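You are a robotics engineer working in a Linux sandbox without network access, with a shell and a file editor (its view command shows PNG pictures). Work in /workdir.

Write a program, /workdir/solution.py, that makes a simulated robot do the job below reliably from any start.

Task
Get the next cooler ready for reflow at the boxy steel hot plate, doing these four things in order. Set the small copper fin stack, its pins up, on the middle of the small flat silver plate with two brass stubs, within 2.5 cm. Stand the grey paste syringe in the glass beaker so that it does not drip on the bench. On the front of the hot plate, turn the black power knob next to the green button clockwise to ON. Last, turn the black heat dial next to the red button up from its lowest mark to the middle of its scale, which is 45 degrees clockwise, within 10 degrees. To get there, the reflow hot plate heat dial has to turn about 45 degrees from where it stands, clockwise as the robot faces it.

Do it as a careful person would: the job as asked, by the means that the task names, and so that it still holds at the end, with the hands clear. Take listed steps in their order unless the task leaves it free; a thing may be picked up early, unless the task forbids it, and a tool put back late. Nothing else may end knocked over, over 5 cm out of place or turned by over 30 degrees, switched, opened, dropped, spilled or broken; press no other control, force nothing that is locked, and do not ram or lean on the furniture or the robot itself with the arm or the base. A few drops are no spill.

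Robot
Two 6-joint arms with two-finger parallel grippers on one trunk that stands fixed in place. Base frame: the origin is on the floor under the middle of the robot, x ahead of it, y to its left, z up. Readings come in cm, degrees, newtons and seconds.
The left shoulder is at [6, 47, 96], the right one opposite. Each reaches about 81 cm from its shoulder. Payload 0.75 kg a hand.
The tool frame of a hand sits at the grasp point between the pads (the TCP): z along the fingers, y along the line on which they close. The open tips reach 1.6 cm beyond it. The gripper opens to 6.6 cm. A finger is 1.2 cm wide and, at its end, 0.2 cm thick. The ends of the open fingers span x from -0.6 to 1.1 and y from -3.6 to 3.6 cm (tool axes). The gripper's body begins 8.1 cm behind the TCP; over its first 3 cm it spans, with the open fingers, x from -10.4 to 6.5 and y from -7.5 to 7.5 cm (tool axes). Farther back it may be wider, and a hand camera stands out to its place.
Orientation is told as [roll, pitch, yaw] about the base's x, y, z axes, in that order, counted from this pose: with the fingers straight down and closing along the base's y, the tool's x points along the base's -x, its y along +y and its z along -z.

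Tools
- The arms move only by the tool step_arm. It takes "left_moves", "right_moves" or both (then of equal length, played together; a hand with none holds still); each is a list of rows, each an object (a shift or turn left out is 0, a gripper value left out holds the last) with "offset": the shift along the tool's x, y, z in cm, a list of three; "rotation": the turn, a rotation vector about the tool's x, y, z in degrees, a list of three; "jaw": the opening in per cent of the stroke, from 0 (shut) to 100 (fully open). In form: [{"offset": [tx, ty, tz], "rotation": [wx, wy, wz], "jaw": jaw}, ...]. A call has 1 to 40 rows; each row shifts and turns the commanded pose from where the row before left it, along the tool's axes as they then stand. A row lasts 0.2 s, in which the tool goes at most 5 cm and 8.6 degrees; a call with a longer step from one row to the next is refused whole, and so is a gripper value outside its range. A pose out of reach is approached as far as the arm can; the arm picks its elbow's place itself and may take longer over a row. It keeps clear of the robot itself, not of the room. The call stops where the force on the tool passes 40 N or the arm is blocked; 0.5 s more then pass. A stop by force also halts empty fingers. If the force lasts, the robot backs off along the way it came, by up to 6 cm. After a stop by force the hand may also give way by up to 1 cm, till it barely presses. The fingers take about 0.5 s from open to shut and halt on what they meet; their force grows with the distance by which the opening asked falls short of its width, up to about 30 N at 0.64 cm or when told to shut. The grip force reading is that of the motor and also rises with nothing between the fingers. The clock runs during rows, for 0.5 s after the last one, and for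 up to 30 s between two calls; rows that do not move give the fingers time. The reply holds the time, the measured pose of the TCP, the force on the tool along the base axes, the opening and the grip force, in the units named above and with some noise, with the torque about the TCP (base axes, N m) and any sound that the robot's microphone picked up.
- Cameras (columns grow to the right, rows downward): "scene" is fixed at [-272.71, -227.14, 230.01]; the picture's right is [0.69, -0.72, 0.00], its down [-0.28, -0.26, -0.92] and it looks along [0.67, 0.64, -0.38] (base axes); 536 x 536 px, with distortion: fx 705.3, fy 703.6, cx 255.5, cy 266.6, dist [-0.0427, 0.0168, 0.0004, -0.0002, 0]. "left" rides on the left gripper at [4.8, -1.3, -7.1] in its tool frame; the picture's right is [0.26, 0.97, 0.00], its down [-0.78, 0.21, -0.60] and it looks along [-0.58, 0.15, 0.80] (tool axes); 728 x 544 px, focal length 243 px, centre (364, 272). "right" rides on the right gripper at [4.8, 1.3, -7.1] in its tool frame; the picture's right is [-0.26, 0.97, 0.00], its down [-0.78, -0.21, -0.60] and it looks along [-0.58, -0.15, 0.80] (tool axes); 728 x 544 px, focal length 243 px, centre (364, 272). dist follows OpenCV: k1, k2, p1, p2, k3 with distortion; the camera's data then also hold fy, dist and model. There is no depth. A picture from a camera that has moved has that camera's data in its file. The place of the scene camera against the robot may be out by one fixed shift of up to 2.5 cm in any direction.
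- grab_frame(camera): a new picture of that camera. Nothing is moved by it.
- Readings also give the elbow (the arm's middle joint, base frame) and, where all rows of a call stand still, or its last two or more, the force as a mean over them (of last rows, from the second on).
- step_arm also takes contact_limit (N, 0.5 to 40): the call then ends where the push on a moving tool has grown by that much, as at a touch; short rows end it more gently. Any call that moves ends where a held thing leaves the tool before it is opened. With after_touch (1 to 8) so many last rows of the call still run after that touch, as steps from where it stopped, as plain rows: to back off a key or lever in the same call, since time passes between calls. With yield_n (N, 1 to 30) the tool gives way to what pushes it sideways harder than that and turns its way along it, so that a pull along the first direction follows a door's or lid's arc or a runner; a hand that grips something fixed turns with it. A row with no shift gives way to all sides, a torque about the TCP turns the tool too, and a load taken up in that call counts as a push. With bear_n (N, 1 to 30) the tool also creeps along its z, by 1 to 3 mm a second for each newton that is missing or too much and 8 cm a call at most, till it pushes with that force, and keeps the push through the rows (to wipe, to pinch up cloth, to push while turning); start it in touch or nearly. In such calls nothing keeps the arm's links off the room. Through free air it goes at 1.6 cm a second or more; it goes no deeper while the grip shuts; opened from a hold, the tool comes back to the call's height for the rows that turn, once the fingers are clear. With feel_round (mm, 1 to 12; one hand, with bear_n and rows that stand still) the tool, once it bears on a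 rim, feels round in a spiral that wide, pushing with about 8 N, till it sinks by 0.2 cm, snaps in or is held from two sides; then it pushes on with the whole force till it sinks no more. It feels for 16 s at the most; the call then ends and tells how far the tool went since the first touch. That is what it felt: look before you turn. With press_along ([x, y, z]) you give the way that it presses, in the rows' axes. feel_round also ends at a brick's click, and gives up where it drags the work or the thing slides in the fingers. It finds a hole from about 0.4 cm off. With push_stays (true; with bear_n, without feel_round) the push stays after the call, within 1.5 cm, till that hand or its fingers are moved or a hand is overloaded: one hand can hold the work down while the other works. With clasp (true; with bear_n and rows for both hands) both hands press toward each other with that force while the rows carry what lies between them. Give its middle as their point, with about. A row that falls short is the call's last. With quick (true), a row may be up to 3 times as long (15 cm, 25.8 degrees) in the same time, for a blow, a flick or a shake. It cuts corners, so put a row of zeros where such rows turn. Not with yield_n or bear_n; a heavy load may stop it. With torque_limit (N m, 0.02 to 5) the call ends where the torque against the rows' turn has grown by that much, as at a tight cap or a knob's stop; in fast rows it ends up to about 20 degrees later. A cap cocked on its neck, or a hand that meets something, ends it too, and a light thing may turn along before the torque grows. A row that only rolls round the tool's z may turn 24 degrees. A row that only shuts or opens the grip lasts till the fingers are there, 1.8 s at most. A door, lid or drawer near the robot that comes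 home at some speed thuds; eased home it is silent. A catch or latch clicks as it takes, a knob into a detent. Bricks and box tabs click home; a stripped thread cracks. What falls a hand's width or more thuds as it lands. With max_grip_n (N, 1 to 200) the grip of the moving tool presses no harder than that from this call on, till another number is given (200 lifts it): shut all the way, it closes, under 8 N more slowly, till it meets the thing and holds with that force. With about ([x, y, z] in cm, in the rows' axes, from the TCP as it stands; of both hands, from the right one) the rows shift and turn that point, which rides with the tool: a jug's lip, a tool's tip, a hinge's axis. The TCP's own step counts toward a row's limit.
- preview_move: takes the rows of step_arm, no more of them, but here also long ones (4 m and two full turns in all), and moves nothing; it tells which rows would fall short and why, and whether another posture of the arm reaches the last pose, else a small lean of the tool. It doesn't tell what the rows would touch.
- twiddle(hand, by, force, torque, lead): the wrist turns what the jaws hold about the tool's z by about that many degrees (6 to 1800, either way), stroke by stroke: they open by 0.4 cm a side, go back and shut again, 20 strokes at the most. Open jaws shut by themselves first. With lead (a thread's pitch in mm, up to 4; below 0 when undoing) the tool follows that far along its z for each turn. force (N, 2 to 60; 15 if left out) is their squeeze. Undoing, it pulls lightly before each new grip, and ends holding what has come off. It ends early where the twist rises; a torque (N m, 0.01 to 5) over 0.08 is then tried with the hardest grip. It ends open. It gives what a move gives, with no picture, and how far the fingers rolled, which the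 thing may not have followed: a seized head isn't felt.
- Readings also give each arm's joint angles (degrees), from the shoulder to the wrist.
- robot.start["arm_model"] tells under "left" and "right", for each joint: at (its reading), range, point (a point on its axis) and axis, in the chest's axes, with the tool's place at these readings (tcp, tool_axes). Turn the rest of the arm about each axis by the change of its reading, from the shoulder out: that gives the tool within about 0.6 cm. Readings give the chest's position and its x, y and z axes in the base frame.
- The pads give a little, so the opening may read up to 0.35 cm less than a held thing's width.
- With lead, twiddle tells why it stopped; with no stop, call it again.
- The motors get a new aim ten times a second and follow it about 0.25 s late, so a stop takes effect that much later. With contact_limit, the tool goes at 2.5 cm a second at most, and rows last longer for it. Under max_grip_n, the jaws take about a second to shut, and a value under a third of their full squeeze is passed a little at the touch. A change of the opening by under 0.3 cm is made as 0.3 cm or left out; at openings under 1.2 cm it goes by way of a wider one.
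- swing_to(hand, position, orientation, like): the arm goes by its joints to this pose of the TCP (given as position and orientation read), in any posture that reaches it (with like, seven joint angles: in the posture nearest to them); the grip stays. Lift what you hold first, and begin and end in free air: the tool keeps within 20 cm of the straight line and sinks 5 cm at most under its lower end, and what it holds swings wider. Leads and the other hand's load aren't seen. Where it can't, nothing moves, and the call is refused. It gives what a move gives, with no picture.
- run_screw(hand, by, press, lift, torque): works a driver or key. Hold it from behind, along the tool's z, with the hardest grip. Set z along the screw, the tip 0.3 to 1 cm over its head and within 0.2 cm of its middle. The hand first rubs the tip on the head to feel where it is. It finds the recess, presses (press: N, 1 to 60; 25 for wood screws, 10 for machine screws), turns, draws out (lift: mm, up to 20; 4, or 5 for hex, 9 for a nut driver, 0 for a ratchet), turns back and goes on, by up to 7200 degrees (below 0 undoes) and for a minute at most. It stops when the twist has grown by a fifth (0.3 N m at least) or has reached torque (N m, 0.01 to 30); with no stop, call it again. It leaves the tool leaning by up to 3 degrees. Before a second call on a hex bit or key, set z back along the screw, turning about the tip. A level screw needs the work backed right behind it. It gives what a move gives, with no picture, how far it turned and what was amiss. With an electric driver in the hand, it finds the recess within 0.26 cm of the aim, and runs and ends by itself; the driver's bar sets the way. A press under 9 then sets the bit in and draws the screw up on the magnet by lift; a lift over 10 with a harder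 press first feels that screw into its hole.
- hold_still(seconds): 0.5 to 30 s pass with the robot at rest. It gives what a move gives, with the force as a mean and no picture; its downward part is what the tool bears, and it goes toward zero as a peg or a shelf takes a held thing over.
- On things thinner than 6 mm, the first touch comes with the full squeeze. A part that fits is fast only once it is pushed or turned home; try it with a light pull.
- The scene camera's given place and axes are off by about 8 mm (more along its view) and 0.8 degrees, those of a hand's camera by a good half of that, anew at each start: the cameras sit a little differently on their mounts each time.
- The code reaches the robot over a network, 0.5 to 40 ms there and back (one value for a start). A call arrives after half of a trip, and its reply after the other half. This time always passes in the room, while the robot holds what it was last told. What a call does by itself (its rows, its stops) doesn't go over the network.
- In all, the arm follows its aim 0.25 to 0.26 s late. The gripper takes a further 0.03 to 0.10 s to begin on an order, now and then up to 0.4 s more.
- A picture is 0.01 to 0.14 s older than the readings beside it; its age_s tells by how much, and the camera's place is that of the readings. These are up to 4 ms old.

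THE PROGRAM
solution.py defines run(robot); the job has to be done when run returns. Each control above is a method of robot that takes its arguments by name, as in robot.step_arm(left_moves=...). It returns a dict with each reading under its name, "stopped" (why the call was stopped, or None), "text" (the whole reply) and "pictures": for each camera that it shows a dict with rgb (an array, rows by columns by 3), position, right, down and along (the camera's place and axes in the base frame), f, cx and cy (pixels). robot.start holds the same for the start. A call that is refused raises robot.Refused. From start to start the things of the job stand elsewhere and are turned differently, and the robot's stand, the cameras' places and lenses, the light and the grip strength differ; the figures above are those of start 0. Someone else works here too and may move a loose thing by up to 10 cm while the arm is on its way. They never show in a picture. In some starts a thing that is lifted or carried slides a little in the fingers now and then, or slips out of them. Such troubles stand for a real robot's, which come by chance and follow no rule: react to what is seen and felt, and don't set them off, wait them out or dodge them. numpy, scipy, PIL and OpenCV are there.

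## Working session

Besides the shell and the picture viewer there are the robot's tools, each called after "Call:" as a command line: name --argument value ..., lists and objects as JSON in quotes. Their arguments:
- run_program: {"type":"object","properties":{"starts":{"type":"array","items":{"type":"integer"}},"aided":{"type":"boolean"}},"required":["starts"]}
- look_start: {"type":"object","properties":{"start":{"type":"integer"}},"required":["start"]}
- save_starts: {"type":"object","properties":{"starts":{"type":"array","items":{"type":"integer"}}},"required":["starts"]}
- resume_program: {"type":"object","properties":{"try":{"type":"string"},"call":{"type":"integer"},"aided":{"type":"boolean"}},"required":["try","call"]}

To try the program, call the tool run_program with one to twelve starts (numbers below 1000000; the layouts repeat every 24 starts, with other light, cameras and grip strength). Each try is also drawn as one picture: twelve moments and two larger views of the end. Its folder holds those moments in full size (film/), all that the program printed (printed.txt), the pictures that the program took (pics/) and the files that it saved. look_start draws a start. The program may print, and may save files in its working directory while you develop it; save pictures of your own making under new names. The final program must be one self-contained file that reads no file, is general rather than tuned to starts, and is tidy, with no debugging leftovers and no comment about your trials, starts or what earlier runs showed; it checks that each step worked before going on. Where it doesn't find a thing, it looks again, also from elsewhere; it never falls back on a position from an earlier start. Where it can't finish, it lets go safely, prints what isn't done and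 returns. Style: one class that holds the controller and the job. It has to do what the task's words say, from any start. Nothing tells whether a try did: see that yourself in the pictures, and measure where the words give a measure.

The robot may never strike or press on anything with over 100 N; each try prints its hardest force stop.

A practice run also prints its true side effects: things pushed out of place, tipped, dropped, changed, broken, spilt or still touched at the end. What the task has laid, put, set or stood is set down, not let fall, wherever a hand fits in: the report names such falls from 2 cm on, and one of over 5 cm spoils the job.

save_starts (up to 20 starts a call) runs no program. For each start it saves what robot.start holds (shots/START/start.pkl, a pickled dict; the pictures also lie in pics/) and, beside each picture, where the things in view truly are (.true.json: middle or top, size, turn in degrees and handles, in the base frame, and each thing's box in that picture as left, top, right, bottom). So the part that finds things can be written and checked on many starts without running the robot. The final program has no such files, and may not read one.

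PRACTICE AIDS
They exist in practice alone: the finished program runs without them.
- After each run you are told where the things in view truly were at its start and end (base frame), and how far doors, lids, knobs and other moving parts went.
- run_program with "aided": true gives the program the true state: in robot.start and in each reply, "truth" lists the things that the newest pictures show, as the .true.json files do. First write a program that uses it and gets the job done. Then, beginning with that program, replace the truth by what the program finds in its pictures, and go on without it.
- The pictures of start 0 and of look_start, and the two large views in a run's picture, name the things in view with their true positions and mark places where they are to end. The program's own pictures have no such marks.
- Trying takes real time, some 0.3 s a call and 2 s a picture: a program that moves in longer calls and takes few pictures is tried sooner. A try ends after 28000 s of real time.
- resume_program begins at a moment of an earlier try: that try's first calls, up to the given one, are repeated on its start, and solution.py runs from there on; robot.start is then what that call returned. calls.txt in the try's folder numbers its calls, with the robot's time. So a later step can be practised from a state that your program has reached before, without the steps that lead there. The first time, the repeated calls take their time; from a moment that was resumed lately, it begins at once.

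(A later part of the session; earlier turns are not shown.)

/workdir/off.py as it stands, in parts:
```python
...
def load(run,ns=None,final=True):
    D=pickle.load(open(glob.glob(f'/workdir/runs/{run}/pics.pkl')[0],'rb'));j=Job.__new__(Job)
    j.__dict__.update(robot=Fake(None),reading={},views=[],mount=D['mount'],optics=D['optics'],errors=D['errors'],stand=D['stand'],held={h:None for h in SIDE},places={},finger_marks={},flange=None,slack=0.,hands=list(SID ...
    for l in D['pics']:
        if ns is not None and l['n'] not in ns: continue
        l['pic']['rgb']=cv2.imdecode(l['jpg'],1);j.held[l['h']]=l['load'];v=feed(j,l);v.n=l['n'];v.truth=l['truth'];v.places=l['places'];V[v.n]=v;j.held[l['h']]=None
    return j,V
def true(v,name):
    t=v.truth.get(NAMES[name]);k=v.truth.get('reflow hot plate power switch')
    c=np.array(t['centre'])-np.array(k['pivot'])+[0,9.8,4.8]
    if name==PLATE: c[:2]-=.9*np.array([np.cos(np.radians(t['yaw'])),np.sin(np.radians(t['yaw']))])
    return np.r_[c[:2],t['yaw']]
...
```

```bash
cd /workdir && cat src/f_stack.py
```

```text
    # Handling

    def pose(self, name):
        return lying(*self.places[name])

    def locate(self, name, view):
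        """Finds a thing in a view, or else looks for it; False if it is no longer where it was."""
        before = self.places[name].copy()
        if not self.note(name, [view]):
            self.search(name)
            return False
        change = self.places[name] - before
        return norm(change[:2]) < 1.0 and abs(change[2]) < 8.0

    def approach(self, name, hand, grasp):
        """Brings the open hand up to a thing and looks again; False if the thing is no longer where it was."""
        self.travel(hand, self.pose(name) @ grasp @ shift(z=-RUN_UP))
        return self.locate(name, self.observe(hand))

    def take(self, name, hand, grasp):
        """Picks a thing up; False if it had been moved or the fingers missed it."""
        thing = THINGS[name]
        if not self.approach(name, hand, grasp):
            return False
        pick = self.pose(name) @ grasp
        self.grip(hand, thing.jaw)
        if self.slide(hand, pick @ shift(z=-0.9)):
            self.settle(hand, pick @ shift(z=-0.9))
            self.settle(hand, pick, tries=2)
        if self.miss(hand, pick) < 0.8:
            self.grip(hand, 0.0)
            if abs(self.width(hand) - thing.width) < 0.45:
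                self.held[hand] = carry(inv(grasp), thing.skin)
                del self.places[name]
                self.slide(hand, shift(z=3.5) @ pick)
                return True
            self.grip(hand, thing.jaw)
        self.withdraw(hand)
        self.locate(name, self.observe(hand))
        return False

    def withdraw(self, hand):
        self.slide(hand, self.tool(hand) @ shift(z=-RUN_UP), 2.0)
        self.grip(hand, STROKE)

    def lose(self, name, hand):
        """Notes about where a thing has slipped from a hand, and takes the hand away from it."""
        x, y, _ = carry(self.tool(hand), self.held[hand]).mean(axis=0)
        self.held[hand], self.places[name] = None, np.array([x, y, 0.0, 0.0])
        self.grip(hand, max(self.width(hand) + 1.0, RELEASE_JAW))
        self.slide(hand, shift(z=3.0) @ self.tool(hand) @ shift(z=-3.0), 2.0)
        self.grip(hand, STROKE)

    def peek(self, name, hand, pose, unlike):
        """A view of a thing past the load in the hand, from as near to a pose as may be."""
        moves = grid(np.arange(-12, 13, 3), np.arange(-12, 13, 3), (0.0, 2.0, 4.5), (-25, 0, 25), (-54, -36, -18, 0, 18, 36, 54))
        poses = shift(*(pose[:3, 3] + moves[:, :3]).T) @ turn(Z, moves[:, 3]) @ shift(*-pose[:3, 3]) @ pose @ turn(Y, moves[:, 4])
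        cameras = poses @ self.lens(hand)
        corners = carry(self.pose(name), THINGS[name].parts[0].points)
        outline = np.vstack([corners, (corners + np.roll(corners, 1, axis=0)) / 2, (corners + np.roll(corners, 2, axis=0)) / 2])
        sight = cameras[:, :3, 3] - outline.mean(axis=0)
        cost = -14 * sample(self.free_pixels(hand), self.project(hand, cameras, outline)).mean(axis=1)
        cost += norm(moves * [1.0, 1.0, 2.0, 0.15, 0.15], axis=1) / 5 + np.maximum(40 - arc(sight[:, Z], norm(sight[:, :2], axis=1)), 0) / 5
        for view in unlike:
            cost += 4 * np.exp(-norm(cameras[:, :3, 3] - self.camera(view)[:3, 3], axis=1) / 6)
        some = np.argsort(cost)[:1200]
        cost = cost[some] + self.rate(hand, poses[some], self.width(hand), self.held[hand])
        if np.isfinite(cost.min()):
            self.travel(hand, poses[some[cost.argmin()]])
        return self.observe(hand)

    def recheck(self, name, hand, goal):
        """Makes sure of the place of the thing that a load is to go to; goal() gives the tool's pose over it."""
        views = []
        for _ in range(4):
            before = self.places[name].copy()
            views.append(self.peek(name, hand, goal(), views))
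            if self.note(name, views[-2:]) and norm((self.places[name] - before)[:2]) < 1.0:
                return True
        return False

    def put_down(self, name, hand, grasp, goal):
        """Lowers a held thing till it bears at a goal, lets go, and looks at it."""
        self.travel(hand, shift(z=2.5) @ goal @ grasp)
        if self.slide(hand, shift(z=0.9) @ goal @ grasp):
            self.settle(hand, shift(z=0.9) @ goal @ grasp, 0.3)
            self.slide(hand, shift(z=-0.4) @ goal @ grasp)
        self.relax(hand)
        left = self.tool(hand) @ inv(grasp)
        self.held[hand], self.places[name] = None, np.r_[left[:2, 3], arc(left[Y, X], left[X, X]), goal[Z, 3]]
        self.grip(hand, THINGS[name].jaw)
        self.withdraw(hand)
        view = self.observe(hand)
        if goal[Z, 3] > 0:
            self.locate(PLATE, view)
        self.locate(name, view)

    # Choosing grasps

    def grasp_costs(self, name, hand, poses, some=slice(None)):
        """What it costs a hand to take or leave a thing at each of some poses with each of some grasps."""
        tools = (poses[:, None] @ GRASPS[name].poses[some]).reshape(-1, 4, 4)
        jaw, beneath = THINGS[name].jaw, (name, PLATE) if name == STACK else (name,)
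        cost = self.rate(hand, tools, jaw, ignore=(*beneath, "bench"))
        good = np.isfinite(cost)
        cost[good] += self.rate(hand, tools[good] @ shift(z=-RUN_UP), ignore=(name,)) / 2
        cost[good] += self.rate(hand, shift(z=3.5) @ tools[good], jaw, ignore=beneath) / 2
        return cost.reshape(len(poses), -1) + GRASPS[name].costs[some]

    def gap(self, name, poses):
        """How far a thing would stand from other things and from the bench's rim at each pose."""
        points = carry(poses, THINGS[name].skin)
        return np.minimum(self.distance(points, (name, "bench")), points[..., X] + 29.0).min(axis=-1)

    def free_spots(self, name, near):
        """Poses on the bench where a thing may be laid, and what each costs for being far from a pose."""
        spots = lying(*grid(np.arange(-23, -8, 3.5), np.arange(-14, 19, 4), np.arange(0, 360, 30)).T)
        spots = spots[self.gap(name, spots) > 2.0]
        return spots, norm(spots[:, :3, 3] - near[:3, 3], axis=1) / 20

    def spot_for(self, name, hand, index):
        """The best free spot for a thing that a hand holds with some grasp."""
        spots, costs = self.free_spots(name, self.tool(hand))
        return spots[np.argmin(costs + self.grasp_costs(name, hand, spots, [index])[:, 0])]

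    def carry_plan(self, name, takes, finishes, fair):
        """Chooses a hand and a grasp from what each costs now and at the goal.

        Where none is fair at both ends, also gives a free spot on which to lay the thing and grip it anew.
        """
        cost, *plan = min((np.min(takes[hand] + finishes[hand]), hand, np.argmin(takes[hand] + finishes[hand]), None)
                          for hand in self.hands)
        spots, detours = self.free_spots(name, self.pose(name))
        if cost > fair and len(spots):
            onward = []
            for hand in self.hands:
                some = np.argsort(finishes[hand] + GRASPS[name].costs)[:20]
                onward.append((self.grasp_costs(name, hand, spots, some) + finishes[hand][some]).min(axis=1))
            for hand in self.hands:
                some = np.argsort(takes[hand])[:10]
                relays = takes[hand][some] + self.grasp_costs(name, hand, spots, some) - GRASPS[name].costs[some]
                relays += (np.min(onward, axis=0) + detours + 3.0)[:, None]
                if relays.min() < cost:
                    spot, index = np.unravel_index(relays.argmin(), relays.shape)
                    cost, plan = relays.min(), (hand, some[index], spots[spot])
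        self.last_cost = cost
        if not np.isfinite(cost):
            raise Trouble(f"the {name} cannot be brought to its place")
        return plan

    # The fin stack

    def plate_costs(self, hand):
        """Poses of the stack on the plate, and what each costs with each grasp, more if askew or off the middle."""
        x, y, yaw, _ = self.places[PLATE]
        twist, back = grid(np.arange(0, 360, 15), (0.0, 0.8)).T
        goals = lying(x - back, y, yaw + twist, PLATE_HEIGHT)
        return goals, self.grasp_costs(STACK, hand, goals) + (1.5 * abs(np.sin(np.radians(twist))) + 2.0 * back)[:, None]

    def plate_goal(self, hand, index):
        goals, costs = self.plate_costs(hand)
        return goals[costs[:, index].argmin()] if np.isfinite(costs[:, index].min()) else self.spot_for(STACK, hand, index)

    def drag_plan(self):
        """The hand, the pose with its shut fingertips on the fins, and the shift that brings the stack within reach."""
        here = self.pose(STACK)
        heading, length = grid(np.arange(0, 360, 22.5), (3.0, 5.0, 7.0, 9.5, 12.0)).T
        pulls = shift(*(turn(Z, heading)[:, :3, X] * length[:, None]).T)
        gaps = np.array([self.gap(STACK, (np.eye(4) + share * (pulls - np.eye(4))) @ here) for share in (0.0, 0.25, 0.5, 0.75, 1.0)])
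        costs = length / 6 + 8 * np.maximum(np.minimum(gaps[0] + 0.3, 1.5) - gaps[1:].min(axis=0), 0) + np.maximum(2.0 - gaps[-1], 0)
        for twist in (-12.0, 0.0, 12.0):
            takes = [self.grasp_costs(STACK, hand, pulls @ here @ turn(Z, twist)).min(axis=1) for hand in self.hands]
            costs += np.minimum(np.min(takes, axis=0), 6.0) * (0.5 if twist else 1.5)
        azimuth, tilt, roll, along = grid(np.arange(-75, 76, 15), (20, 32, 44, 56), (-60, -30, 0, 30, 60), (-2.0, 0.0, 2.0)).T
        turns = pointing(azimuth, tilt, roll)
        tips = carry(turns, np.vstack(fingers(FINGER, 0.0)))
        lowest = tips[np.arange(len(tips)), tips[..., Z].argmin(axis=1)]
        touches = shift(*(carry(here, np.c_[along, 0 * along, 0 * along + STACK_HEIGHT]) - lowest).T) @ turns
        best = np.inf, None
        for hand in self.hands:
            first = self.rate(hand, touches, 0.0, ignore=(STACK,), wanted=2.5) + (tilt / 50) ** 2 + (roll / 90) ** 2 + abs(along) / 2
            some = np.argsort(first)[:40]
            for index in np.argsort(costs)[:8]:
                totals = first[some] + costs[index] + self.rate(hand, pulls[index] @ touches[some], 0.0, ignore=(STACK,), wanted=2.5)
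                if totals.min() < best[0]:
                    best = totals.min(), (hand, touches[some[totals.argmin()]], pulls[index])
        if best[1] is None:
            raise Trouble("the fin stack is out of reach")
        return best[1]

    def drag_stack(self, hand, touch, pull):
        """Draws the stack to where it can be gripped, with the shut fingertips pressed on its fins."""
        grasp = inv(self.pose(STACK)) @ touch
        if not self.approach(STACK, hand, grasp):
            return
        touch = self.pose(STACK) @ grasp
        self.grip(hand, 0.0)
        if self.slide(hand, shift(z=0.6) @ touch):
            self.drive(hand, [self.aim_for(hand, touch)], 0.6, press=7.0)
            start, count = self.tool(hand), int(norm(pull[:3, 3]) / 2.0) + 1
            for index in range(1, count + 1):
                waypoint = shift(*pull[:3, 3] * index / count) @ start
                if not self.drive(hand, [self.aim_for(hand, waypoint)], 0.6, press=7.0) or self.miss(hand, waypoint) > 1.8:
                    break
            self.places[STACK][:2] += (self.tool(hand) - start)[:2, 3]
        self.drive(hand, [self.aim_for(hand, shift(z=2.0) @ self.tool(hand))], 1.2)
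        self.withdraw(hand)
        self.locate(STACK, self.observe(hand))

    def carry_stack(self, hand, index, spot):
        """Takes the stack and sets it down on a spot, or else on the plate."""
        grasp = GRASPS[STACK].poses[index]
        if not self.take(STACK, hand, grasp):
            return
        if spot is not None:
            self.put_down(STACK, hand, grasp, spot)
        elif self.recheck(PLATE, hand, lambda: shift(z=2.5) @ self.plate_goal(hand, index) @ grasp):
            self.put_down(STACK, hand, grasp, self.plate_goal(hand, index))
        else:
            self.put_down(STACK, hand, grasp, self.spot_for(STACK, hand, index))
            self.search(PLATE)

    def set_stack(self):
        for _ in range(10):
            takes = {hand: self.grasp_costs(STACK, hand, self.pose(STACK)[None])[0] for hand in self.hands}
            if min(costs.min() for costs in takes.values()) > 4.0:
                self.drag_stack(*self.drag_plan())
                continue
            finishes = {hand: self.plate_costs(hand)[1].min(axis=0) for hand in self.hands}
            hand, index, spot = self.carry_plan(STACK, takes, finishes, 5.0)
            try:
                self.carry_stack(hand, index, spot)
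            except Slip:
                self.lose(STACK, hand)
                self.search(STACK)
            if norm((self.places[STACK] - self.places[PLATE])[:2]) < 1.7:
                return
        raise Trouble("the fin stack does not come to rest on the plate")
```

```bash
cd /workdir && cat src/g_syringe.py src/h_knob.py; cat devjob.py; cat sub.py; cat lg.sh; cat tmp/show.py; cat off.py; cat lay.py
```

```text
    # The syringe

    def insertions(self, hand, hold):
        """Ways to lower the syringe into the beaker, nozzle first: the tool's poses over and in it, and the costs."""
        lean, height = np.meshgrid((-12.0, -4.0, 4.0, 11.0, 17.0, 22.0), np.arange(0.7, 4.0, 0.2), indexing="ij")
        standing = turn(Y, 90 + lean) @ turn(X, 180.0) @ shift(-SYRINGE_END) @ hold
        lowered = shift(-0.62 * (RIM_HEIGHT - height) * np.tan(np.radians(lean)), 0.0, height) @ standing
        wall = np.vstack([disc(Z, RIM_HEIGHT - below, RIM, count=60) for below in (0.0, 1.0)])
        gap = finger_distance(carry(inv(lowered), wall), RELEASE_JAW).min(axis=-1)
        fit = np.where(gap > 0.3, (height / 1.3) ** 2 + 10 * np.maximum(0.6 - gap, 0) + (lean / 30) ** 2, np.inf)
        best = np.arange(len(fit)), fit.argmin(axis=1)
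        beaker = lying(*self.places[BEAKER][:2], np.arange(-135, 136, 15))[:, None]
        over = (beaker @ shift(z=RIM_HEIGHT + 2.2) @ standing[best]).reshape(-1, 4, 4)
        inside = (beaker @ lowered[best]).reshape(-1, 4, 4)
        cost = self.rate(hand, inside, RELEASE_JAW, ignore=(BEAKER, SYRINGE)) + np.tile(fit[best], len(beaker))
        good = np.isfinite(cost)
        cost[good] += self.rate(hand, over[good], 2 * BARREL, ignore=(SYRINGE,)) / 2
        cost[good] += self.rate(hand, inside[good] @ shift(z=-RUN_UP), ignore=(BEAKER, SYRINGE)) / 2
        return over, inside, cost

    def syringe_plan(self):
        grasps, count = GRASPS[SYRINGE], len(SYRINGE_LEANS)
        takes = {hand: self.grasp_costs(SYRINGE, hand, self.pose(SYRINGE)[None])[0] for hand in self.hands}
        finishes = {hand: np.repeat([self.insertions(hand, hold)[2].min() if fit else np.inf
                                     for hold, fit in zip(grasps.holds[::count], grasps.near_flange[::count])], count)
                    for hand in self.hands}
        return self.carry_plan(SYRINGE, takes, finishes, 7.0)

    def insertion(self, hand, hold):
        over, inside, cost = self.insertions(hand, hold)
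        return over[cost.argmin()], inside[cost.argmin()], cost.min()

    def insert(self, hand, hold):
        """Lowers the held syringe into the beaker and lets go; False, still holding it, if it does not go in."""
        if not self.recheck(BEAKER, hand, lambda: self.insertion(hand, hold)[0]):
            return False
        over, inside, cost = self.insertion(hand, hold)
        if not np.isfinite(cost):
            return False
        self.travel(hand, over)
        self.settle(hand, over, 0.3)
        if not self.slide(hand, inside) and self.miss(hand, inside) > 2.5:
            self.slide(hand, over)
            return False
        self.held[hand] = None
        self.grip(hand, RELEASE_JAW)
        self.withdraw(hand)
        return True

    def carry_syringe(self, hand, index, spot):
        """Takes the syringe to a spot, or else to the beaker; True if it was let go in there."""
        grasp = GRASPS[SYRINGE].poses[index]
        if not self.take(SYRINGE, hand, grasp):
            return False
        if spot is not None:
            self.put_down(SYRINGE, hand, grasp, spot)
            return False
        if self.insert(hand, GRASPS[SYRINGE].holds[index]):
            return True
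        self.put_down(SYRINGE, hand, grasp, self.spot_for(SYRINGE, hand, index))
        self.search(BEAKER)
        return False

    def syringe_stands(self):
        """Looks at the beaker from two sides and tells whether the syringe stands in it."""
        self.flange = np.r_[self.places[BEAKER][:2], FLANGE_HEIGHT]
        views = []
        for _ in range(2):
            views.append(self.look(carry(self.pose(BEAKER), disc(Z, RIM_HEIGHT, RIM + 2.0)), 14.0, unlike=views))
        if not self.note(BEAKER, views):
            self.search(BEAKER)
        self.flange = self.find_flange(views)
        return self.flange is not None

    def stand_syringe(self):
        for _ in range(7):
            plan = self.syringe_plan()
            try:
                if not self.carry_syringe(*plan):
                    continue
            except Slip:
                self.lose(SYRINGE, plan[0])
            if self.syringe_stands():
                self.places.pop(SYRINGE, None)
                return
            self.search(SYRINGE)
        raise Trouble("the syringe does not come to stand in the beaker")

    # The knobs

    def stroke_plan(self, name, start, end):
        """The best stroke that turns a knob from one angle toward another: hand, hold, first and last angle.

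        The jaws shut at the first angle, which brings the blade in line with them, and then turn it to the last.
        """
        angles = np.linspace(start, end, int(abs(end - start) / 10) + 2)
        poses = (blade(self.pivots[name], angles)[:, None] @ KNOB_HOLDS).reshape(-1, 4, 4)
        best = np.inf, None
        for hand in self.hands:
            near, far = (self.rate(hand, tools, KNOB_JAW, ignore=(name,), wanted=1.0).reshape(len(angles), -1)
                         for tools in (poses, poses @ shift(z=-RUN_UP)))
            for first, last in product(range(len(angles)), range(1, len(angles))):
                lead, rest = abs(angles[first] - start), abs(end - angles[last])
                if first <= last and lead <= 46:
                    costs = near[first:last + 1].max(axis=0) + (far[first] + far[last]) / 4 + KNOB_HOLD_COSTS
                    costs += (lead / 28) ** 2 + rest / 12 + 2.0 * (rest > 0)
                    if costs.min() < best[0]:
                        best = costs.min(), (hand, KNOB_HOLDS[costs.argmin()], angles[first], angles[last])
        self.last_cost = best[0]
        if best[1] is None:
            raise Trouble(f"the {name} is out of reach")
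        return best[1]

    def stroke(self, name, hand, hold, first, last):
        self.travel(hand, blade(self.pivots[name], first) @ hold @ shift(z=-RUN_UP))
        self.find_pointer(name, self.observe(hand))
        pivot = self.pivots[name]
        pose = blade(pivot, first) @ hold
        self.grip(hand, KNOB_JAW)
        if self.slide(hand, pose @ shift(z=-1.2)):
            self.settle(hand, pose @ shift(z=-1.2))
            self.settle(hand, pose, tries=3)
        if self.miss(hand, pose) < 0.7:
            self.grip(hand, 0.0)
            self.strain[hand] = np.zeros(6)
            for _ in range(2):
                rest = -unscrew(inv(blade(pivot, last)) @ self.tool(hand) @ inv(hold))[3 + X]
                steps = shift(*pivot) @ turn(X, np.linspace(0.0, rest, int(abs(rest) / 6) + 2)[1:]) @ shift(*-pivot)
                if abs(rest) < 1.5 or not self.drive(hand, list(self.aim_for(hand, steps @ self.tool(hand))), 1.2):
                    break
            self.relax(hand)
            self.grip(hand, KNOB_JAW)
        self.withdraw(hand)

    def read_knob(self, name, hand):
        views = [self.observe(hand)]
        for _ in range(4):
            angle = self.find_pointer(name, views[-1])
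            if angle is not None:
                return angle
            views.append(self.look(disc(X, -2.0, 2.5) + KNOBS[name], 12.0, tilt=60.0, unlike=views))
        raise Trouble(f"the {name} cannot be read")

    def turn_knob(self, name, goal, beyond=0.0):
        """Turns a knob from its lowest mark to an angle; against a stop it aims a little beyond."""
        angle = 0.0
        for _ in range(6):
            hand, *plan = self.stroke_plan(name, angle, goal + beyond)
            self.stroke(name, hand, *plan)
            angle = self.read_knob(name, hand)
            if abs(angle - goal) < 5.0:
                return
        raise Trouble(f"the {name} stays at {angle:.0f} degrees")

    # The job

    def take_stock(self):
        self.survey()
        views = list(self.views)
        for name in (BEAKER, PLATE, STACK, SYRINGE):
            if not self.note(name, views):
                self.search(name)

    def clear_hands(self):
        """Sets down what is held, and takes both hands away."""
        for hand in SIDE:
            self.park(hand)

    def run(self):
        steps = [("set the fin stack on the plate", self.set_stack),
                 ("stand the syringe in the beaker", self.stand_syringe),
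                 ("turn the power on", lambda: self.turn_knob("power knob", 90.0, beyond=2.0)),
                 ("turn the heat dial to the middle of its scale", lambda: self.turn_knob("heat dial", 45.0))]
        try:
            self.get_bearings()
            self.take_stock()
            while steps:
                steps[0][1]()
                del steps[0]
        except (Trouble, self.robot.Refused) as trouble:
            print(f"Stopped: {trouble}. Not done: {'; '.join(text for text, _ in steps)}.")
        self.clear_hands()


def run(robot):
    Job(robot).run()
import sys,pickle,time,glob,os,traceback
exec(''.join(open(f).read() for f in sorted(glob.glob('/workdir/src/*.py'))))
np.set_printoptions(linewidth=200,suppress=True,precision=2)
NAMES={STACK:'pasted fin stack',PLATE:'dull cold plate',SYRINGE:'paste syringe',BEAKER:'glass beaker'}
def fmt(a):
    if isinstance(a,np.ndarray): return str(a.round(1)) if a.ndim<2 else 'P'+str(a[:3,3].round(1))
    return '%.1f'%a if isinstance(a,float) else str(a)
class Dev(Job):
    watch=STACK
    def drive(s,hand,path,pace,**k):
        ok=super().drive(hand,path,pace,**k);s.log('   off',(s.tool(hand)-s.tool(hand,path[-1]))[:3,3],'dq',(s.joints(hand)-path[-1]).round(1));return ok
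    def __init__(s,robot,state=None):
        s.f=open('log.txt','w');s.steps=[];s.pics=[];s.truth={};s.n=0;s.t0=time.time();s.was={};s.carrying=None;s.drift=0
        if state:
            s.__dict__.update(pickle.load(open(state,'rb')));s.robot=robot;s.reading.update(robot.start);s.views=[SimpleNamespace(**v) for v in s.views]
        else: super().__init__(robot)
        s.eat(robot.start)
    def eat(s,r):
        for t in r.get('truth') or []: s.truth[t['name']]=t
    def log(s,*a): print(s.n,*a,file=s.f,flush=True)
    def say(s,*a): s.log('##',*a);print(s.n,*a)
    def centre(s,name):
        t=s.truth.get(NAMES[name]);k=s.truth.get('reflow hot plate power switch')
        return np.array(t['centre'])-np.array(k['pivot'])+[0,9.8,4.8] if t and k else np.full(3,np.nan)
    def true(s,name):
        if name in KNOBS: return s.truth.get('reflow hot plate '+('power switch' if name[0]=='p' else name),{}).get('now')
        t=s.truth.get(NAMES[name]);c=s.centre(name)
        if not t: return c
        if name==PLATE: c[:2]-=.9*np.array([np.cos(np.radians(t['yaw'])),np.sin(np.radians(t['yaw']))])
        return np.r_[c[:2],t['yaw']] if name in(PLATE,BEAKER) else np.r_[c,t['yaw'],t.get('tilt',0)]
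    def step(s,hand,rows):
        try: return super().step(hand,rows)
        finally:
            ok=not s.reading['stopped'];s.n+=1;s.eat(s.reading);T=s.tool(hand);extra=[]
            if s.held[hand] is not None:
                sk=THINGS[s.watch].skin;c=(sk.min(0)+sk.max(0))/2;A=np.linalg.lstsq(np.c_[sk,np.ones(len(sk))],s.held[hand],rcond=None)[0]
                d=carry(inv(T),[s.centre(s.watch)])[0]-np.r_[c,1]@A;extra=['inhand',d]
                if s.carrying is not None and norm(d-s.carrying)>.45 and T[2,3]<26: s.say('in-hand jump',s.watch,fmt(s.carrying),fmt(d),'z %.1f'%T[2,3])
                s.carrying=d
            else: s.carrying=None
            s.log(hand,len(rows),'p',T[:3,3],'z',T[:3,2],'q',s.joints(hand).round(1),'F',s.reading[hand+'_ft_force'],'M',s.reading[hand+'_torque'][0],'w',s.width(hand),s.reading[hand+'_finger_force'],'t',s.reading['clock'],'' if ok else s.reading['stopped'],'S',s.true(s.watch),*extra,*[l for l in s.reading['text'].split('\n') if any(w in l.lower() for w in('sound','click','thud','microphone'))])
            if not ok: s.say('STOP',s.reading['stopped'][:50],fmt(T))
            for n in NAMES:
                c=s.centre(n)
                if n in s.was and norm(c-s.was[n])>(2.5 if n==s.watch else .25) and not(n==s.watch and s.held[hand] is not None): s.say('moved',n,fmt(s.was[n]),fmt(c),'hand',fmt(T))
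                s.was[n]=c
    def snap(s,hand):
        rb=s.robot;r=rb.grab_frame(camera=hand);s.n+=1;s.eat(r)
        s.robot=SimpleNamespace(grab_frame=lambda camera:r);v=super().snap(hand);s.robot=rb;v.n=s.n
        s.pics.append(dict(n=s.n,h=hand,pic={k:x for k,x in r['pictures'][hand].items() if k!='rgb'},jpg=cv2.imencode('.jpg',np.asarray(r['pictures'][hand]['rgb']),[1,97])[1],read={k:x for k,x in s.reading.items() if k not in('pictures','truth')},truth=dict(s.truth),load=s.held[hand],errors={h:e.copy() for h,e in s.errors.items()},stand=s.stand.copy(),places={k:p.copy() for k,p in s.places.items()}))
        s.log('snap',hand);return v
    def find(s,name,views,w):
        p=super().find(name,views,w);t=s.true(name)
        s.log('find',name,[v.n for v in views][-3:],p,'true',t,[round(float(x[0]),2) for x in s.last_fits])
        if p is None or norm(p[:2]-t[:2])>.8: s.say('find',name,len(views),fmt(p),'true',fmt(t),'%.2f'%max(x[0] for x in s.last_fits))
        return p
    def find_pointer(s,name,view):
        a=super().find_pointer(name,view);(s.say if a is None or s.true(name) is not None and abs(a-s.true(name))>2.5 else s.log)('pointer',fmt(a),'true',s.true(name),*map(fmt,s.last_pointer));return a
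    def find_flange(s,views):
        a=super().find_flange(views);s.say('flange',fmt(a),'%.2f'%s.last_contrast,'true',fmt(s.true(SYRINGE)));return a
    def route(s,hand,goal,ignore=()):
        r=super().route(hand,goal,ignore);(s.say if r[1]>1.2 else s.log)('route',len(r[0]),'short',round(r[1],2));return r
    def carry_plan(s,name,*a):
        p=super().carry_plan(name,*a);s.say('plan',name,*map(fmt,p),fmt(s.last_cost));return p
    def drag_stack(s,*a): s.say('drag',a[0],fmt(a[2]));super().drag_stack(*a)
    def stroke(s,name,hand,hold,a,b):
        c=s.last_cost;super().stroke(name,hand,hold,a,b);s.say('stroke',name,hand,'%.0f-%.0f cost %.1f ->'%(a,b,c),s.true(name))
    def lose(s,name,hand): s.say('SLIP',name,fmt(s.tool(hand)));super().lose(name,hand);s.say('fell to',fmt(s.true(name)))
    def slide(s,hand,pose,*a):
        ok=super().slide(hand,pose,*a)
        if not ok: s.log('slide short',fmt(s.tool(hand)),fmt(pose))
        return ok
    def set_stack(s): s.watch=STACK;s.state('stack.pkl');super().set_stack();s.say('stack off by %.1f'%norm(s.true(STACK)[:2]-s.true(PLATE)[:2]))
    def stand_syringe(s): s.watch=SYRINGE;s.state('syringe.pkl');super().stand_syringe()
    def turn_knob(s,name,*a,**k): s.watch=name;s.state(name.split()[0]+'.pkl');super().turn_knob(name,*a,**k)
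    def state(s,name):
        d={k:v for k,v in s.__dict__.items() if k not in('robot','f','pics','t0','steps')};d['reading']={k:v for k,v in s.reading.items() if k!='pictures'}
        d['views']=[{k:getattr(v,k) for k in('hand','joints','marks','n')} for v in s.views]
        pickle.dump(d,open(name,'wb'));s.log('## state',name)
    def save(s):
        pickle.dump(dict(pics=s.pics,mount=s.mount,optics=s.optics,errors=s.errors,stand=s.stand),open('pics.pkl','wb'));s.say('real %.0f s, cpu %.0f, clock %.0f'%(time.time()-s.t0,time.process_time(),s.reading['clock']))
import glob
def sub(a,b):
    fs=[f for f in glob.glob('/workdir/src/*.py') if a in open(f).read()]
    assert len(fs)==1 and open(fs[0]).read().count(a)==1,(fs,a)
    s=open(fs[0]).read();open(fs[0],'w').write(s.replace(a,b))
def subdef(name,new):
    """replace a method (def name ... up to next def / comment header at the same indent)"""
    import re
    for f in sorted(glob.glob('/workdir/src/*.py')):
        s=open(f).read();m=re.search(r'^    def %s\(.*?(?=^\n    def |^\n    # |^\n    @|\Z)'%name,s,re.S|re.M)
        if m: open(f,'w').write(s[:m.start()]+new.strip('\n')+'\n'+s[m.end():]);return
    raise KeyError(name)
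#!/bin/bash
# lg.sh run from to : compact log
awk -v a=$2 -v b=$3 '$1>=a && $1<=b' /workdir/runs/$1/log.txt | grep -v ' route \|   off \| snap ' | sed -E 's/ z \[[^]]*\]//; s/ F \[[^]]*\]//; s/ q \[[^]]*\]//; s/ M [-0-9.]+//; s/ t [0-9.]+//; s/ +/ /g; s/\[ /[/g; s/ \]/]/g' | cut -c1-${4:-170}
exec(open('/workdir/off.py').read())
# show.py cols scale run:n,n,n ...
ims=[]
for a in sys.argv[3:]:
    run,ns=a.split(':');ns=[int(x) for x in ns.split(',')] if ns[0]!='-' else int(ns)
    if isinstance(ns,int): ns=[p['n'] for p in pickle.load(open(glob.glob(f'/workdir/runs/{run}/pics.pkl')[0],'rb'))['pics']][ns:]
    j,V=load(run,ns)
    ims+=[label(draw(j,v,[(HOT_PLATE,np.eye(4))]+[(THINGS[n].parts,lying(*p)) for n,p in v.places.items()]),f'{run} {k}') for k,v in V.items()]
tile(ims,int(sys.argv[1]),scale=float(sys.argv[2]))
import sys,pickle,time,glob; sys.path.insert(0,'/workdir')
SRC=''.join(open(f).read() for f in sorted(glob.glob('/workdir/src/*.py')))
exec(SRC)
class Fake:
    def __init__(s,start): s.start=start
    def grab_frame(s,camera): return {'pictures':{camera:s.pic}}
def feed(j,l):
    j.robot.pic=l['pic'];j.reading.update(l['read']);return j.snap(l['h'])
def draw(j,v,things,reach=2):
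    im=(255*(np.clip(v.colour[:,:,::-1],0,255)/255)**.8).astype('u1')
    for parts,pose in things:
        m=j.trace(v,parts,pose,reach)
        for p,r in zip(j.project(v.hand,inv(pose)@j.camera(v),m[:,:3]),m): 
            if 0<=p[0]<727 and 0<=p[1]<543: im[int(round(p[1])),int(round(p[0]))]=(0,255,0) if r[7]>.06 and abs(r[6])<1.2 else (0,0,255)
    return np.ascontiguousarray(im[::-1,::-1])
np.set_printoptions(linewidth=200,suppress=True,precision=2)
NAMES={STACK:'pasted fin stack',PLATE:'dull cold plate',SYRINGE:'paste syringe',BEAKER:'glass beaker'}
def load(run,ns=None,final=True):
    D=pickle.load(open(glob.glob(f'/workdir/runs/{run}/pics.pkl')[0],'rb'));j=Job.__new__(Job)
    j.__dict__.update(robot=Fake(None),reading={},views=[],mount=D['mount'],optics=D['optics'],errors=D['errors'],stand=D['stand'],held={h:None for h in SIDE},places={},finger_marks={},flange=None,slack=0.,hands=list(SIDE),strain={h:np.zeros(6) for h in SIDE},pivots=dict(KNOBS));V={}
    for l in D['pics']:
        if ns is not None and l['n'] not in ns: continue
        l['pic']['rgb']=cv2.imdecode(l['jpg'],1);j.held[l['h']]=l['load'];v=feed(j,l);v.n=l['n'];v.truth=l['truth'];v.places=l['places'];V[v.n]=v;j.held[l['h']]=None
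    return j,V
def true(v,name):
    t=v.truth.get(NAMES[name]);k=v.truth.get('reflow hot plate power switch')
    c=np.array(t['centre'])-np.array(k['pivot'])+[0,9.8,4.8]
    if name==PLATE: c[:2]-=.9*np.array([np.cos(np.radians(t['yaw'])),np.sin(np.radians(t['yaw']))])
    return np.r_[c[:2],t['yaw']]
def tile(ims,cols,out='/workdir/tmp/a.png',scale=1.):
    ims=list(ims)
    while len(ims)%cols: ims.append(ims[0]*0)
    cv2.imwrite(out,cv2.resize(np.vstack([np.hstack(ims[i:i+cols]) for i in range(0,len(ims),cols)]),None,fx=scale,fy=scale,interpolation=cv2.INTER_AREA))
def label(im,t): cv2.putText(im,str(t),(5,22),0,.7,(0,255,255),2);return im
exec(open('/workdir/off.py').read())
import json
def layout(s):
    T={}
    for c in ['scene','left','right']:
        for t in json.load(open(f'/workdir/shots/{s}/pics/000_{c}.true.json'))['things']: T[t['name']]=t
    d=pickle.load(open(f'/workdir/shots/{s}/start.pkl','rb'))
    j=Job(Fake(d));j.slack=0.;j.hands=list(SIDE)
    j.stand=np.r_[np.array(T['reflow hot plate power switch']['pivot'])-[0,9.8,4.8],0]
    v=SimpleNamespace(truth=T)
    for n in NAMES: j.places[n]=np.r_[true(v,n),0.]
    return j
```

View /workdir/tmp/a.png

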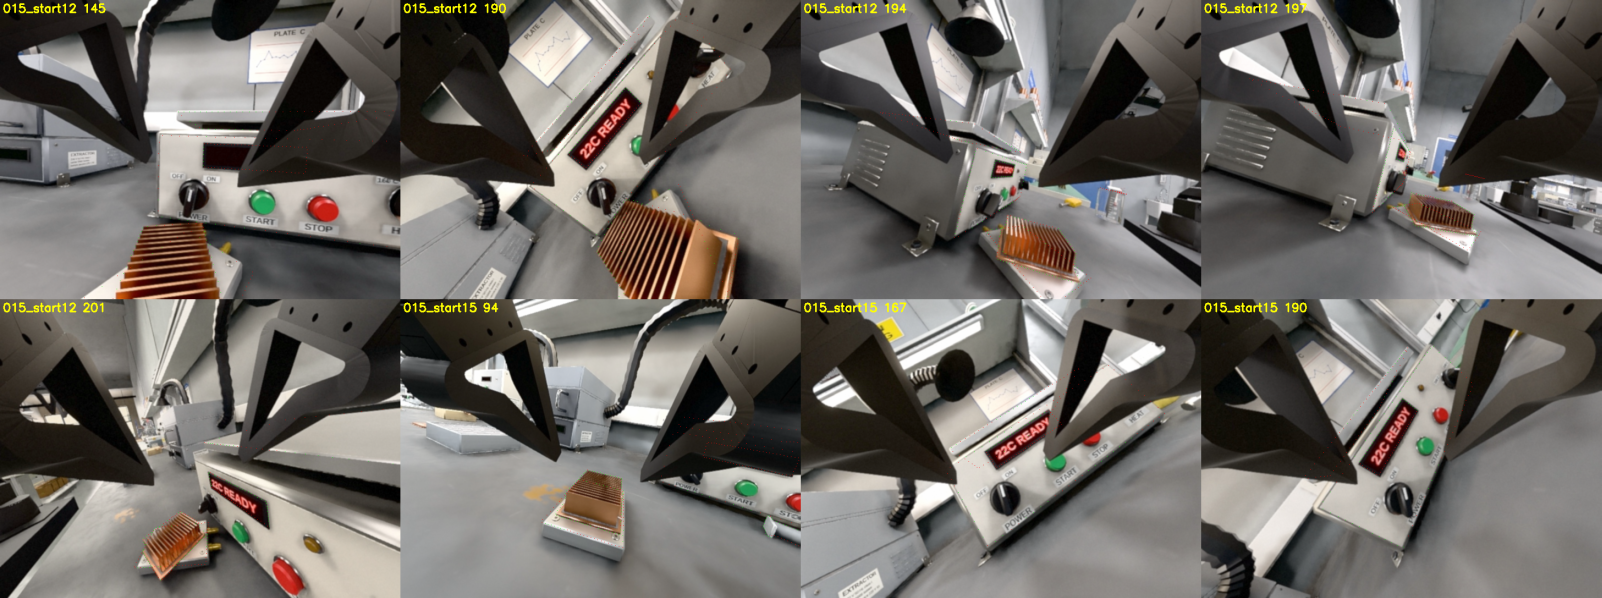

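```bash
cd /workdir && ls runs | tail -20; grep '##' runs/015_start12/log.txt | cut -c1-200; ./lg.sh 015_start12 124 205 150 | head -90
```

```text
008_start5
008_start8
009_start5
010_start14
010_start5
011_start0
011_start1
012_start2
012_start3
013_start5
014_start15
014_start2
014_start21
014_start4
015_start0
015_start1
015_start12
015_start15
015_start19
015_start21
46 ## state stack.pkl
46 ## plan fin stack right 15 None 2.5
82 ## stack off by 0.6
82 ## state syringe.pkl
82 ## plan syringe right 280 None 3.7
124 ## flange [-27.4 -27.9  10.7] 0.64 true [-26.5 -29.6   5.7 -90.   72. ]
124 ## state power.pkl
128 ## pointer 4.4 true 0.0 0.8659787 0.7 [0.  0.1 4.4]
143 ## stroke power knob left 28-55 cost 6.4 -> 54.8
166 ## stroke power knob right 65-74 cost 5.3 -> 74.9
188 ## stroke power knob right 74-83 cost 5.5 -> 82.9
190 ## pointer None true 82.9 0.4503417 0.8 [ 0.1 -0.1 81.9]
194 ## pointer None true 82.9 0.04610634 0.7 [-0.2  0.1 60.9]
197 ## pointer None true 82.9 -0.011628151 0.6 [-0.8  0.1 45.7]
201 ## pointer None true 82.9 0.23179603 0.7 [ 0.3 -0.3 88.6]
205 ## real 699 s, cpu 196, clock 449
124 find beaker [121, 124] [-26.54 -30.39 2.69 0.] true [-26.3 -30.5 -174.] [0.76, 0.15, 0.21, 0.19, 0.11, 0.9]
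124 ## flange [-27.4 -27.9 10.7] 0.64 true [-26.5 -29.6 5.7 -90. 72.]
124 ## state power.pkl
125 right 6 p [-29.95 -41.72 31.81] w 6.6 0.0 S 0.0
126 left 26 p [-7.08 11.68 10.09] w 6.6 0.0 S 0.0
127 left 1 p [-7.13 11.66 10.] w 6.6 0.0 S 0.0
128 ## pointer 4.4 true 0.0 0.8659787 0.7 [0. 0.1 4.4]
129 left 2 p [-7.05 11.75 9.88] w 3.99 0.0 S 0.0
130 left 1 p [-6.67 11.64 8.62] w 3.99 0.0 S 0.0
131 left 1 p [-6.11 11.49 9.06] w 3.99 0.1 S 0.0
132 left 1 p [-5.49 10.98 8.35] w 3.99 0.1 S 0.0
133 left 2 p [-4.26 10.87 7.87] w 3.99 0.0 S 0.0
134 left 1 p [-3.7 10.51 7.02] w 3.99 0.1 S 0.0
135 left 2 p [-2.6 10.28 6.39] w 3.99 0.0 S 0.0
136 left 2 p [-2.4 10.31 6.46] w 0.89 24.3 S 27.7
137 left 15 p [-2.4 9.55 6.49] w 0.89 23.8 S 54.6
138 left 1 p [-2.4 9.54 6.49] w 0.89 24.1 S 54.8
139 left 2 p [-2.33 9.34 6.39] w 3.99 0.1 S 54.8
140 left 4 p [-3.61 9.06 8.06] w 3.99 0.1 S 54.8
141 left 2 p [-5.42 8.9 8.82] w 3.99 0.2 S 54.8
142 left 2 p [-6.84 8.59 10.35] w 3.99 0.1 S 54.8
143 left 2 p [-6.88 8.61 10.36] w 6.6 0.0 S 54.8
143 ## stroke power knob left 28-55 cost 6.4 -> 54.8
144 left 1 p [-6.88 8.61 10.38] w 6.6 0.1 S 54.8
145 pointer 55.9 true 54.8 1.2794335 0.7 [-0. 0.1 55.9]
146 left 24 p [-29.31 52.06 31.99] w 6.6 0.2 S 54.8
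147 right 27 p [-6.79 7.91 10.31] w 6.6 0.0 S 54.8
148 right 1 p [-6.8 7.94 10.25] w 6.6 0.0 S 54.8
149 pointer 54.0 true 54.8 1.1862514 0.7 [-0.1 0. 54.]
150 right 2 p [-6.85 7.99 9.96] w 3.99 0.0 S 54.8
151 right 1 p [-6.38 8.12 8.7] w 3.99 0.0 S 54.8
152 right 1 p [-6.07 8.2 8.95] w 3.99 0.0 S 54.8
153 right 1 p [-5.2 8.41 8.53] w 3.99 0.0 S 54.8
154 right 2 p [-4.32 8.66 7.61] w 3.99 0.0 S 54.8
155 right 1 p [-3.63 9.17 6.9] w 3.99 0.0 S 54.8
156 right 1 p [-3.54 9.07 6.91] w 3.99 0.1 S 54.8
157 right 1 p [-2.57 9.15 6.25] w 3.99 0.1 S 54.8
158 right 2 p [-2.55 9.21 6.33] w 0.89 23.6 S 64.6
159 right 5 p [-2.59 8.94 6.2] w 0.89 23.5 S 74.4
160 right 1 p [-2.58 8.93 6.2] w 0.89 23.7 S 74.9
161 right 2 p [-2.48 8.84 6.61] w 3.99 0.1 S 74.9
162 right 2 p [-3.43 8.19 7.54] w 3.99 0.1 S 74.9
163 right 2 p [-4.75 7.92 8.35] w 3.99 0.0 S 74.9
164 right 2 p [-6.03 7.4 9.03] w 3.99 0.1 S 74.9
165 right 2 p [-7.06 7.07 9.93] w 3.99 0.0 S 74.9
166 right 2 p [-7.04 7.05 9.98] w 6.6 0.0 S 74.9
166 ## stroke power knob right 65-74 cost 5.3 -> 74.9
167 right 1 p [-7.05 7.04 9.99] w 6.6 0.0 S 74.9
168 pointer 74.3 true 74.9 0.6268952 0.8 [0. -0. 74.3]
169 right 2 p [-7.4 6.99 9.22] w 6.6 0.1 S 74.9
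170 right 1 p [-7.42 6.99 9.06] w 6.6 0.1 S 74.9
171 pointer 74.6 true 74.9 0.64479876 0.8 [0.1 -0. 74.6]
172 right 2 p [-7.52 7. 8.93] w 3.99 0.0 S 74.9
173 right 1 p [-7.11 7.4 8.22] w 3.99 0.1 S 74.9
174 right 2 p [-5.79 7.65 7.89] w 3.99 0.0 S 74.9
175 right 1 p [-5.28 8.04 7.6] w 3.99 0.0 S 74.9
176 right 1 p [-4.26 8.45 7.06] w 3.99 0.1 S 74.9
177 right 1 p [-3.52 8.86 6.72] w 3.99 0.0 S 74.9
178 right 2 p [-2.67 9.11 5.95] w 3.99 0.0 S 74.9
179 right 2 p [-2.6 9.13 5.99] w 0.89 24.1 S 74.6
180 right 5 p [-2.64 8.97 5.82] w 0.89 23.8 S 82.9
181 right 1 p [-2.65 8.97 5.81] w 0.89 24.2 S 82.9
182 right 2 p [-2.64 8.98 6.01] w 3.99 0.1 S 82.9
183 right 2 p [-3.27 8.08 7.1] w 3.99 0.1 S 82.9
184 right 1 p [-3.95 8.43 6.73] w 3.99 0.1 S 82.9
185 right 2 p [-4.79 7.85 7.48] w 3.99 0.1 S 82.9
186 right 2 p [-6.19 7.34 8.37] w 3.99 0.0 S 82.9
187 right 2 p [-7.3 6.69 9.2] w 3.99 0.0 S 82.9
188 right 2 p [-7.29 6.7 9.26] w 6.6 0.1 S 82.9
188 ## stroke power knob right 74-83 cost 5.5 -> 82.9
189 right 1 p [-7.29 6.7 9.28] w 6.6 0.0 S 82.9
190 ## pointer None true 82.9 0.4503417 0.8 [0.1 -0.1 81.9]
191 right 29 p [-29.64 -41.87 32.11] w 6.6 0.0 S 82.9
192 left 23 p [-4.73 19.71 11.41] w 6.6 0.1 S 82.9
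193 left 1 p [-4.69 19.68 11.32] w 6.6 0.1 S 82.9
194 ## pointer None true 82.9 0.04610634 0.7 [-0.2 0.1 60.9]
195 left 3 p [-2.09 21.27 8.38] w 6.6 0.1 S 82.9
196 left 1 p [-1.99 21.22 8.38] w 6.6 0.1 S 82.9
197 ## pointer None true 82.9 -0.011628151 0.6 [-0.8 0.1 45.7]
198 left 22 p [-29.72 51.91 31.96] w 6.6 0.0 S 82.9
199 right 17 p [-5.43 -1.66 16.81] w 6.6 0.1 S 82.9
200 right 1 p [-5.38 -1.57 16.83] w 6.6 0.1 S 82.9
201 ## pointer None true 82.9 0.23179603 0.7 [0.3 -0.3 88.6]
202 right 8 p [-7.82 -11.43 12.11] w 6.6 0.2 S 82.9
203 right 1 p [-7.8 -11.43 12.03] w 6.6 0.0 S 82.9
205 right 23 p [-29.72 -41.72 31.65] w 6.6 0.0 S 82.9
205 ## real 699 s, cpu 196, clock 449
```

```bash
cd /workdir && cat tmp/t25.py; cat tmp/t24.py; cat tmp/sol_full.py; cat runs/015_start12/printed.txt | tail -5; ls runs/015_start12; python3 -c "
import json
d=json.load(open('shots/12/pics/000_scene.true.json'))
for t in d['things']:
    if 'hot plate' in t['name']: print(t)
"
```

```text
exec(open('/workdir/lay.py').read())
G=grid(np.arange(-30, 31, 7.5), (15, 20, 25, 30, 40, 50, 60, 70, 80), (0, 180))
for s in map(int,sys.argv[1:]):
    j=layout(s);t=time.time();j.places[STACK]=j.places[PLATE]+[0,0,0,1.4];out=['S',j.places[SYRINGE][:3].round(),'B',j.places[BEAKER][:2].round()]
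    try:
        h,hold,lean=j.syringe_plan();o,i,c=j.insertions(h,hold);k=c.argmin();S=i[k]@inv(hold);fl=carry(S,[[-5.3,0,0]])[0];nz=carry(S,[[5.3,0,0]])[0]
        out+=[h[0],'%.1f (%.1f) h%.1f'%(j.last_cost,c.min(),nz[2])];d=fl[:2]-j.places[BEAKER][:2];j.flange=np.r_[j.places[BEAKER][:2]+d/norm(d)*2.3,10.7]
    except Trouble as e: out.append(str(e))
    del j.places[SYRINGE];out.append('|')
    for name,end in (('power knob',92),('heat dial',45)):
        a=0
        for k in range(5):
            try: h,hold,f,b=j.stroke_plan(name,a,end)
            except Trouble as e: out.append(str(e));break
            out.append(f'{h[0]} {G[abs(KNOB_HOLDS-hold).sum((1,2)).argmin()].astype(int)} {f:.0f}->{b:.0f} ({j.last_cost-(end-b)/12-2*(b<end):.1f})');a=b
            if a==end: break
        out.append('|')
    print(s,*out,'%.0f s'%(time.time()-t),flush=True)
exec(open('/workdir/off.py').read())
for run in ['013_start5','010_start14','012_start3']:
  j,V=load(run)
  for n,v in V.items():
    if run!='013_start5' and n%2: continue
    for name in KNOBS:
        cam=j.camera(v);px=j.project(v.hand,cam,KNOBS[name]+disc(X,-2,1.5));seen=sample(v.free,px[None]).mean()
        if seen<.5: continue
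        t=v.truth['reflow hot plate '+('power switch' if name[0]=='p' else name)]['now']
        a=j.find_pointer(name,v);d=cam[:3,3]-KNOBS[name]
        print(run,n,name,'d %.0f off-axis %.0f seen %.1f'%(norm(d),np.degrees(np.arccos(-d[0]/norm(d))),seen),'true',t,'got',None if a is None else round(a,1),'c %.2f s %.2f'%j.last_pointer[:2],j.last_pointer[2])
j,V=load('012_start3',[42,46,95]);j.places[BEAKER]=np.array([-26.49,-17.67,0,0])
for n,v in V.items(): print(n,j.find_flange([v]),j.last_contrast)
exec(open('/workdir/devjob.py').read())
def run(robot):
    j=Dev(robot)
    try: j.run()
    finally: j.save()
194 pointer None true 82.9 0.04610634 0.7 [-0.2  0.1 60.9]
197 pointer None true 82.9 -0.011628151 0.6 [-0.8  0.1 45.7]
201 pointer None true 82.9 0.23179603 0.7 [ 0.3 -0.3 88.6]
Stopped: the power knob cannot be read. Not done: turn the power on; turn the heat dial to the middle of its scale.
205 real 699 s, cpu 196, clock 449
calls.txt
film
film.png
log.txt
pics
pics.pkl
power.pkl
printed.txt
solution.py
stack.pkl
syringe.pkl
{'name': 'reflow hot plate power switch', 'centre': [56.8, 4.8, 89.8], 'handles': [[56.0, 4.8, 89.8]], 'moves': 'turns', 'axis': [1.0, 0.0, 0.0], 'pivot': [57.9, 4.8, 89.8], 'now': 0.0, 'shut_open': [0.0, 90.0], 'box': [366, 191, 373, 197]}
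{'name': 'reflow hot plate heat dial', 'centre': [56.8, -15.8, 91.0], 'handles': [[56.0, -15.8, 91.0]], 'moves': 'turns', 'axis': [1.0, 0.0, 0.0], 'pivot': [57.9, -15.8, 91.0], 'now': 0.0, 'shut_open': [0.0, 90.0], 'box': [403, 197, 409, 203]}
{'name': 'reflow hot plate stop button', 'centre': [57.3, -8.4, 89.8], 'handles': [[56.9, -8.4, 89.8]], 'moves': 'slides', 'axis': [1.0, 0.0, 0.0], 'now': -0.0, 'shut_open': [0.0, 0.4]}
```

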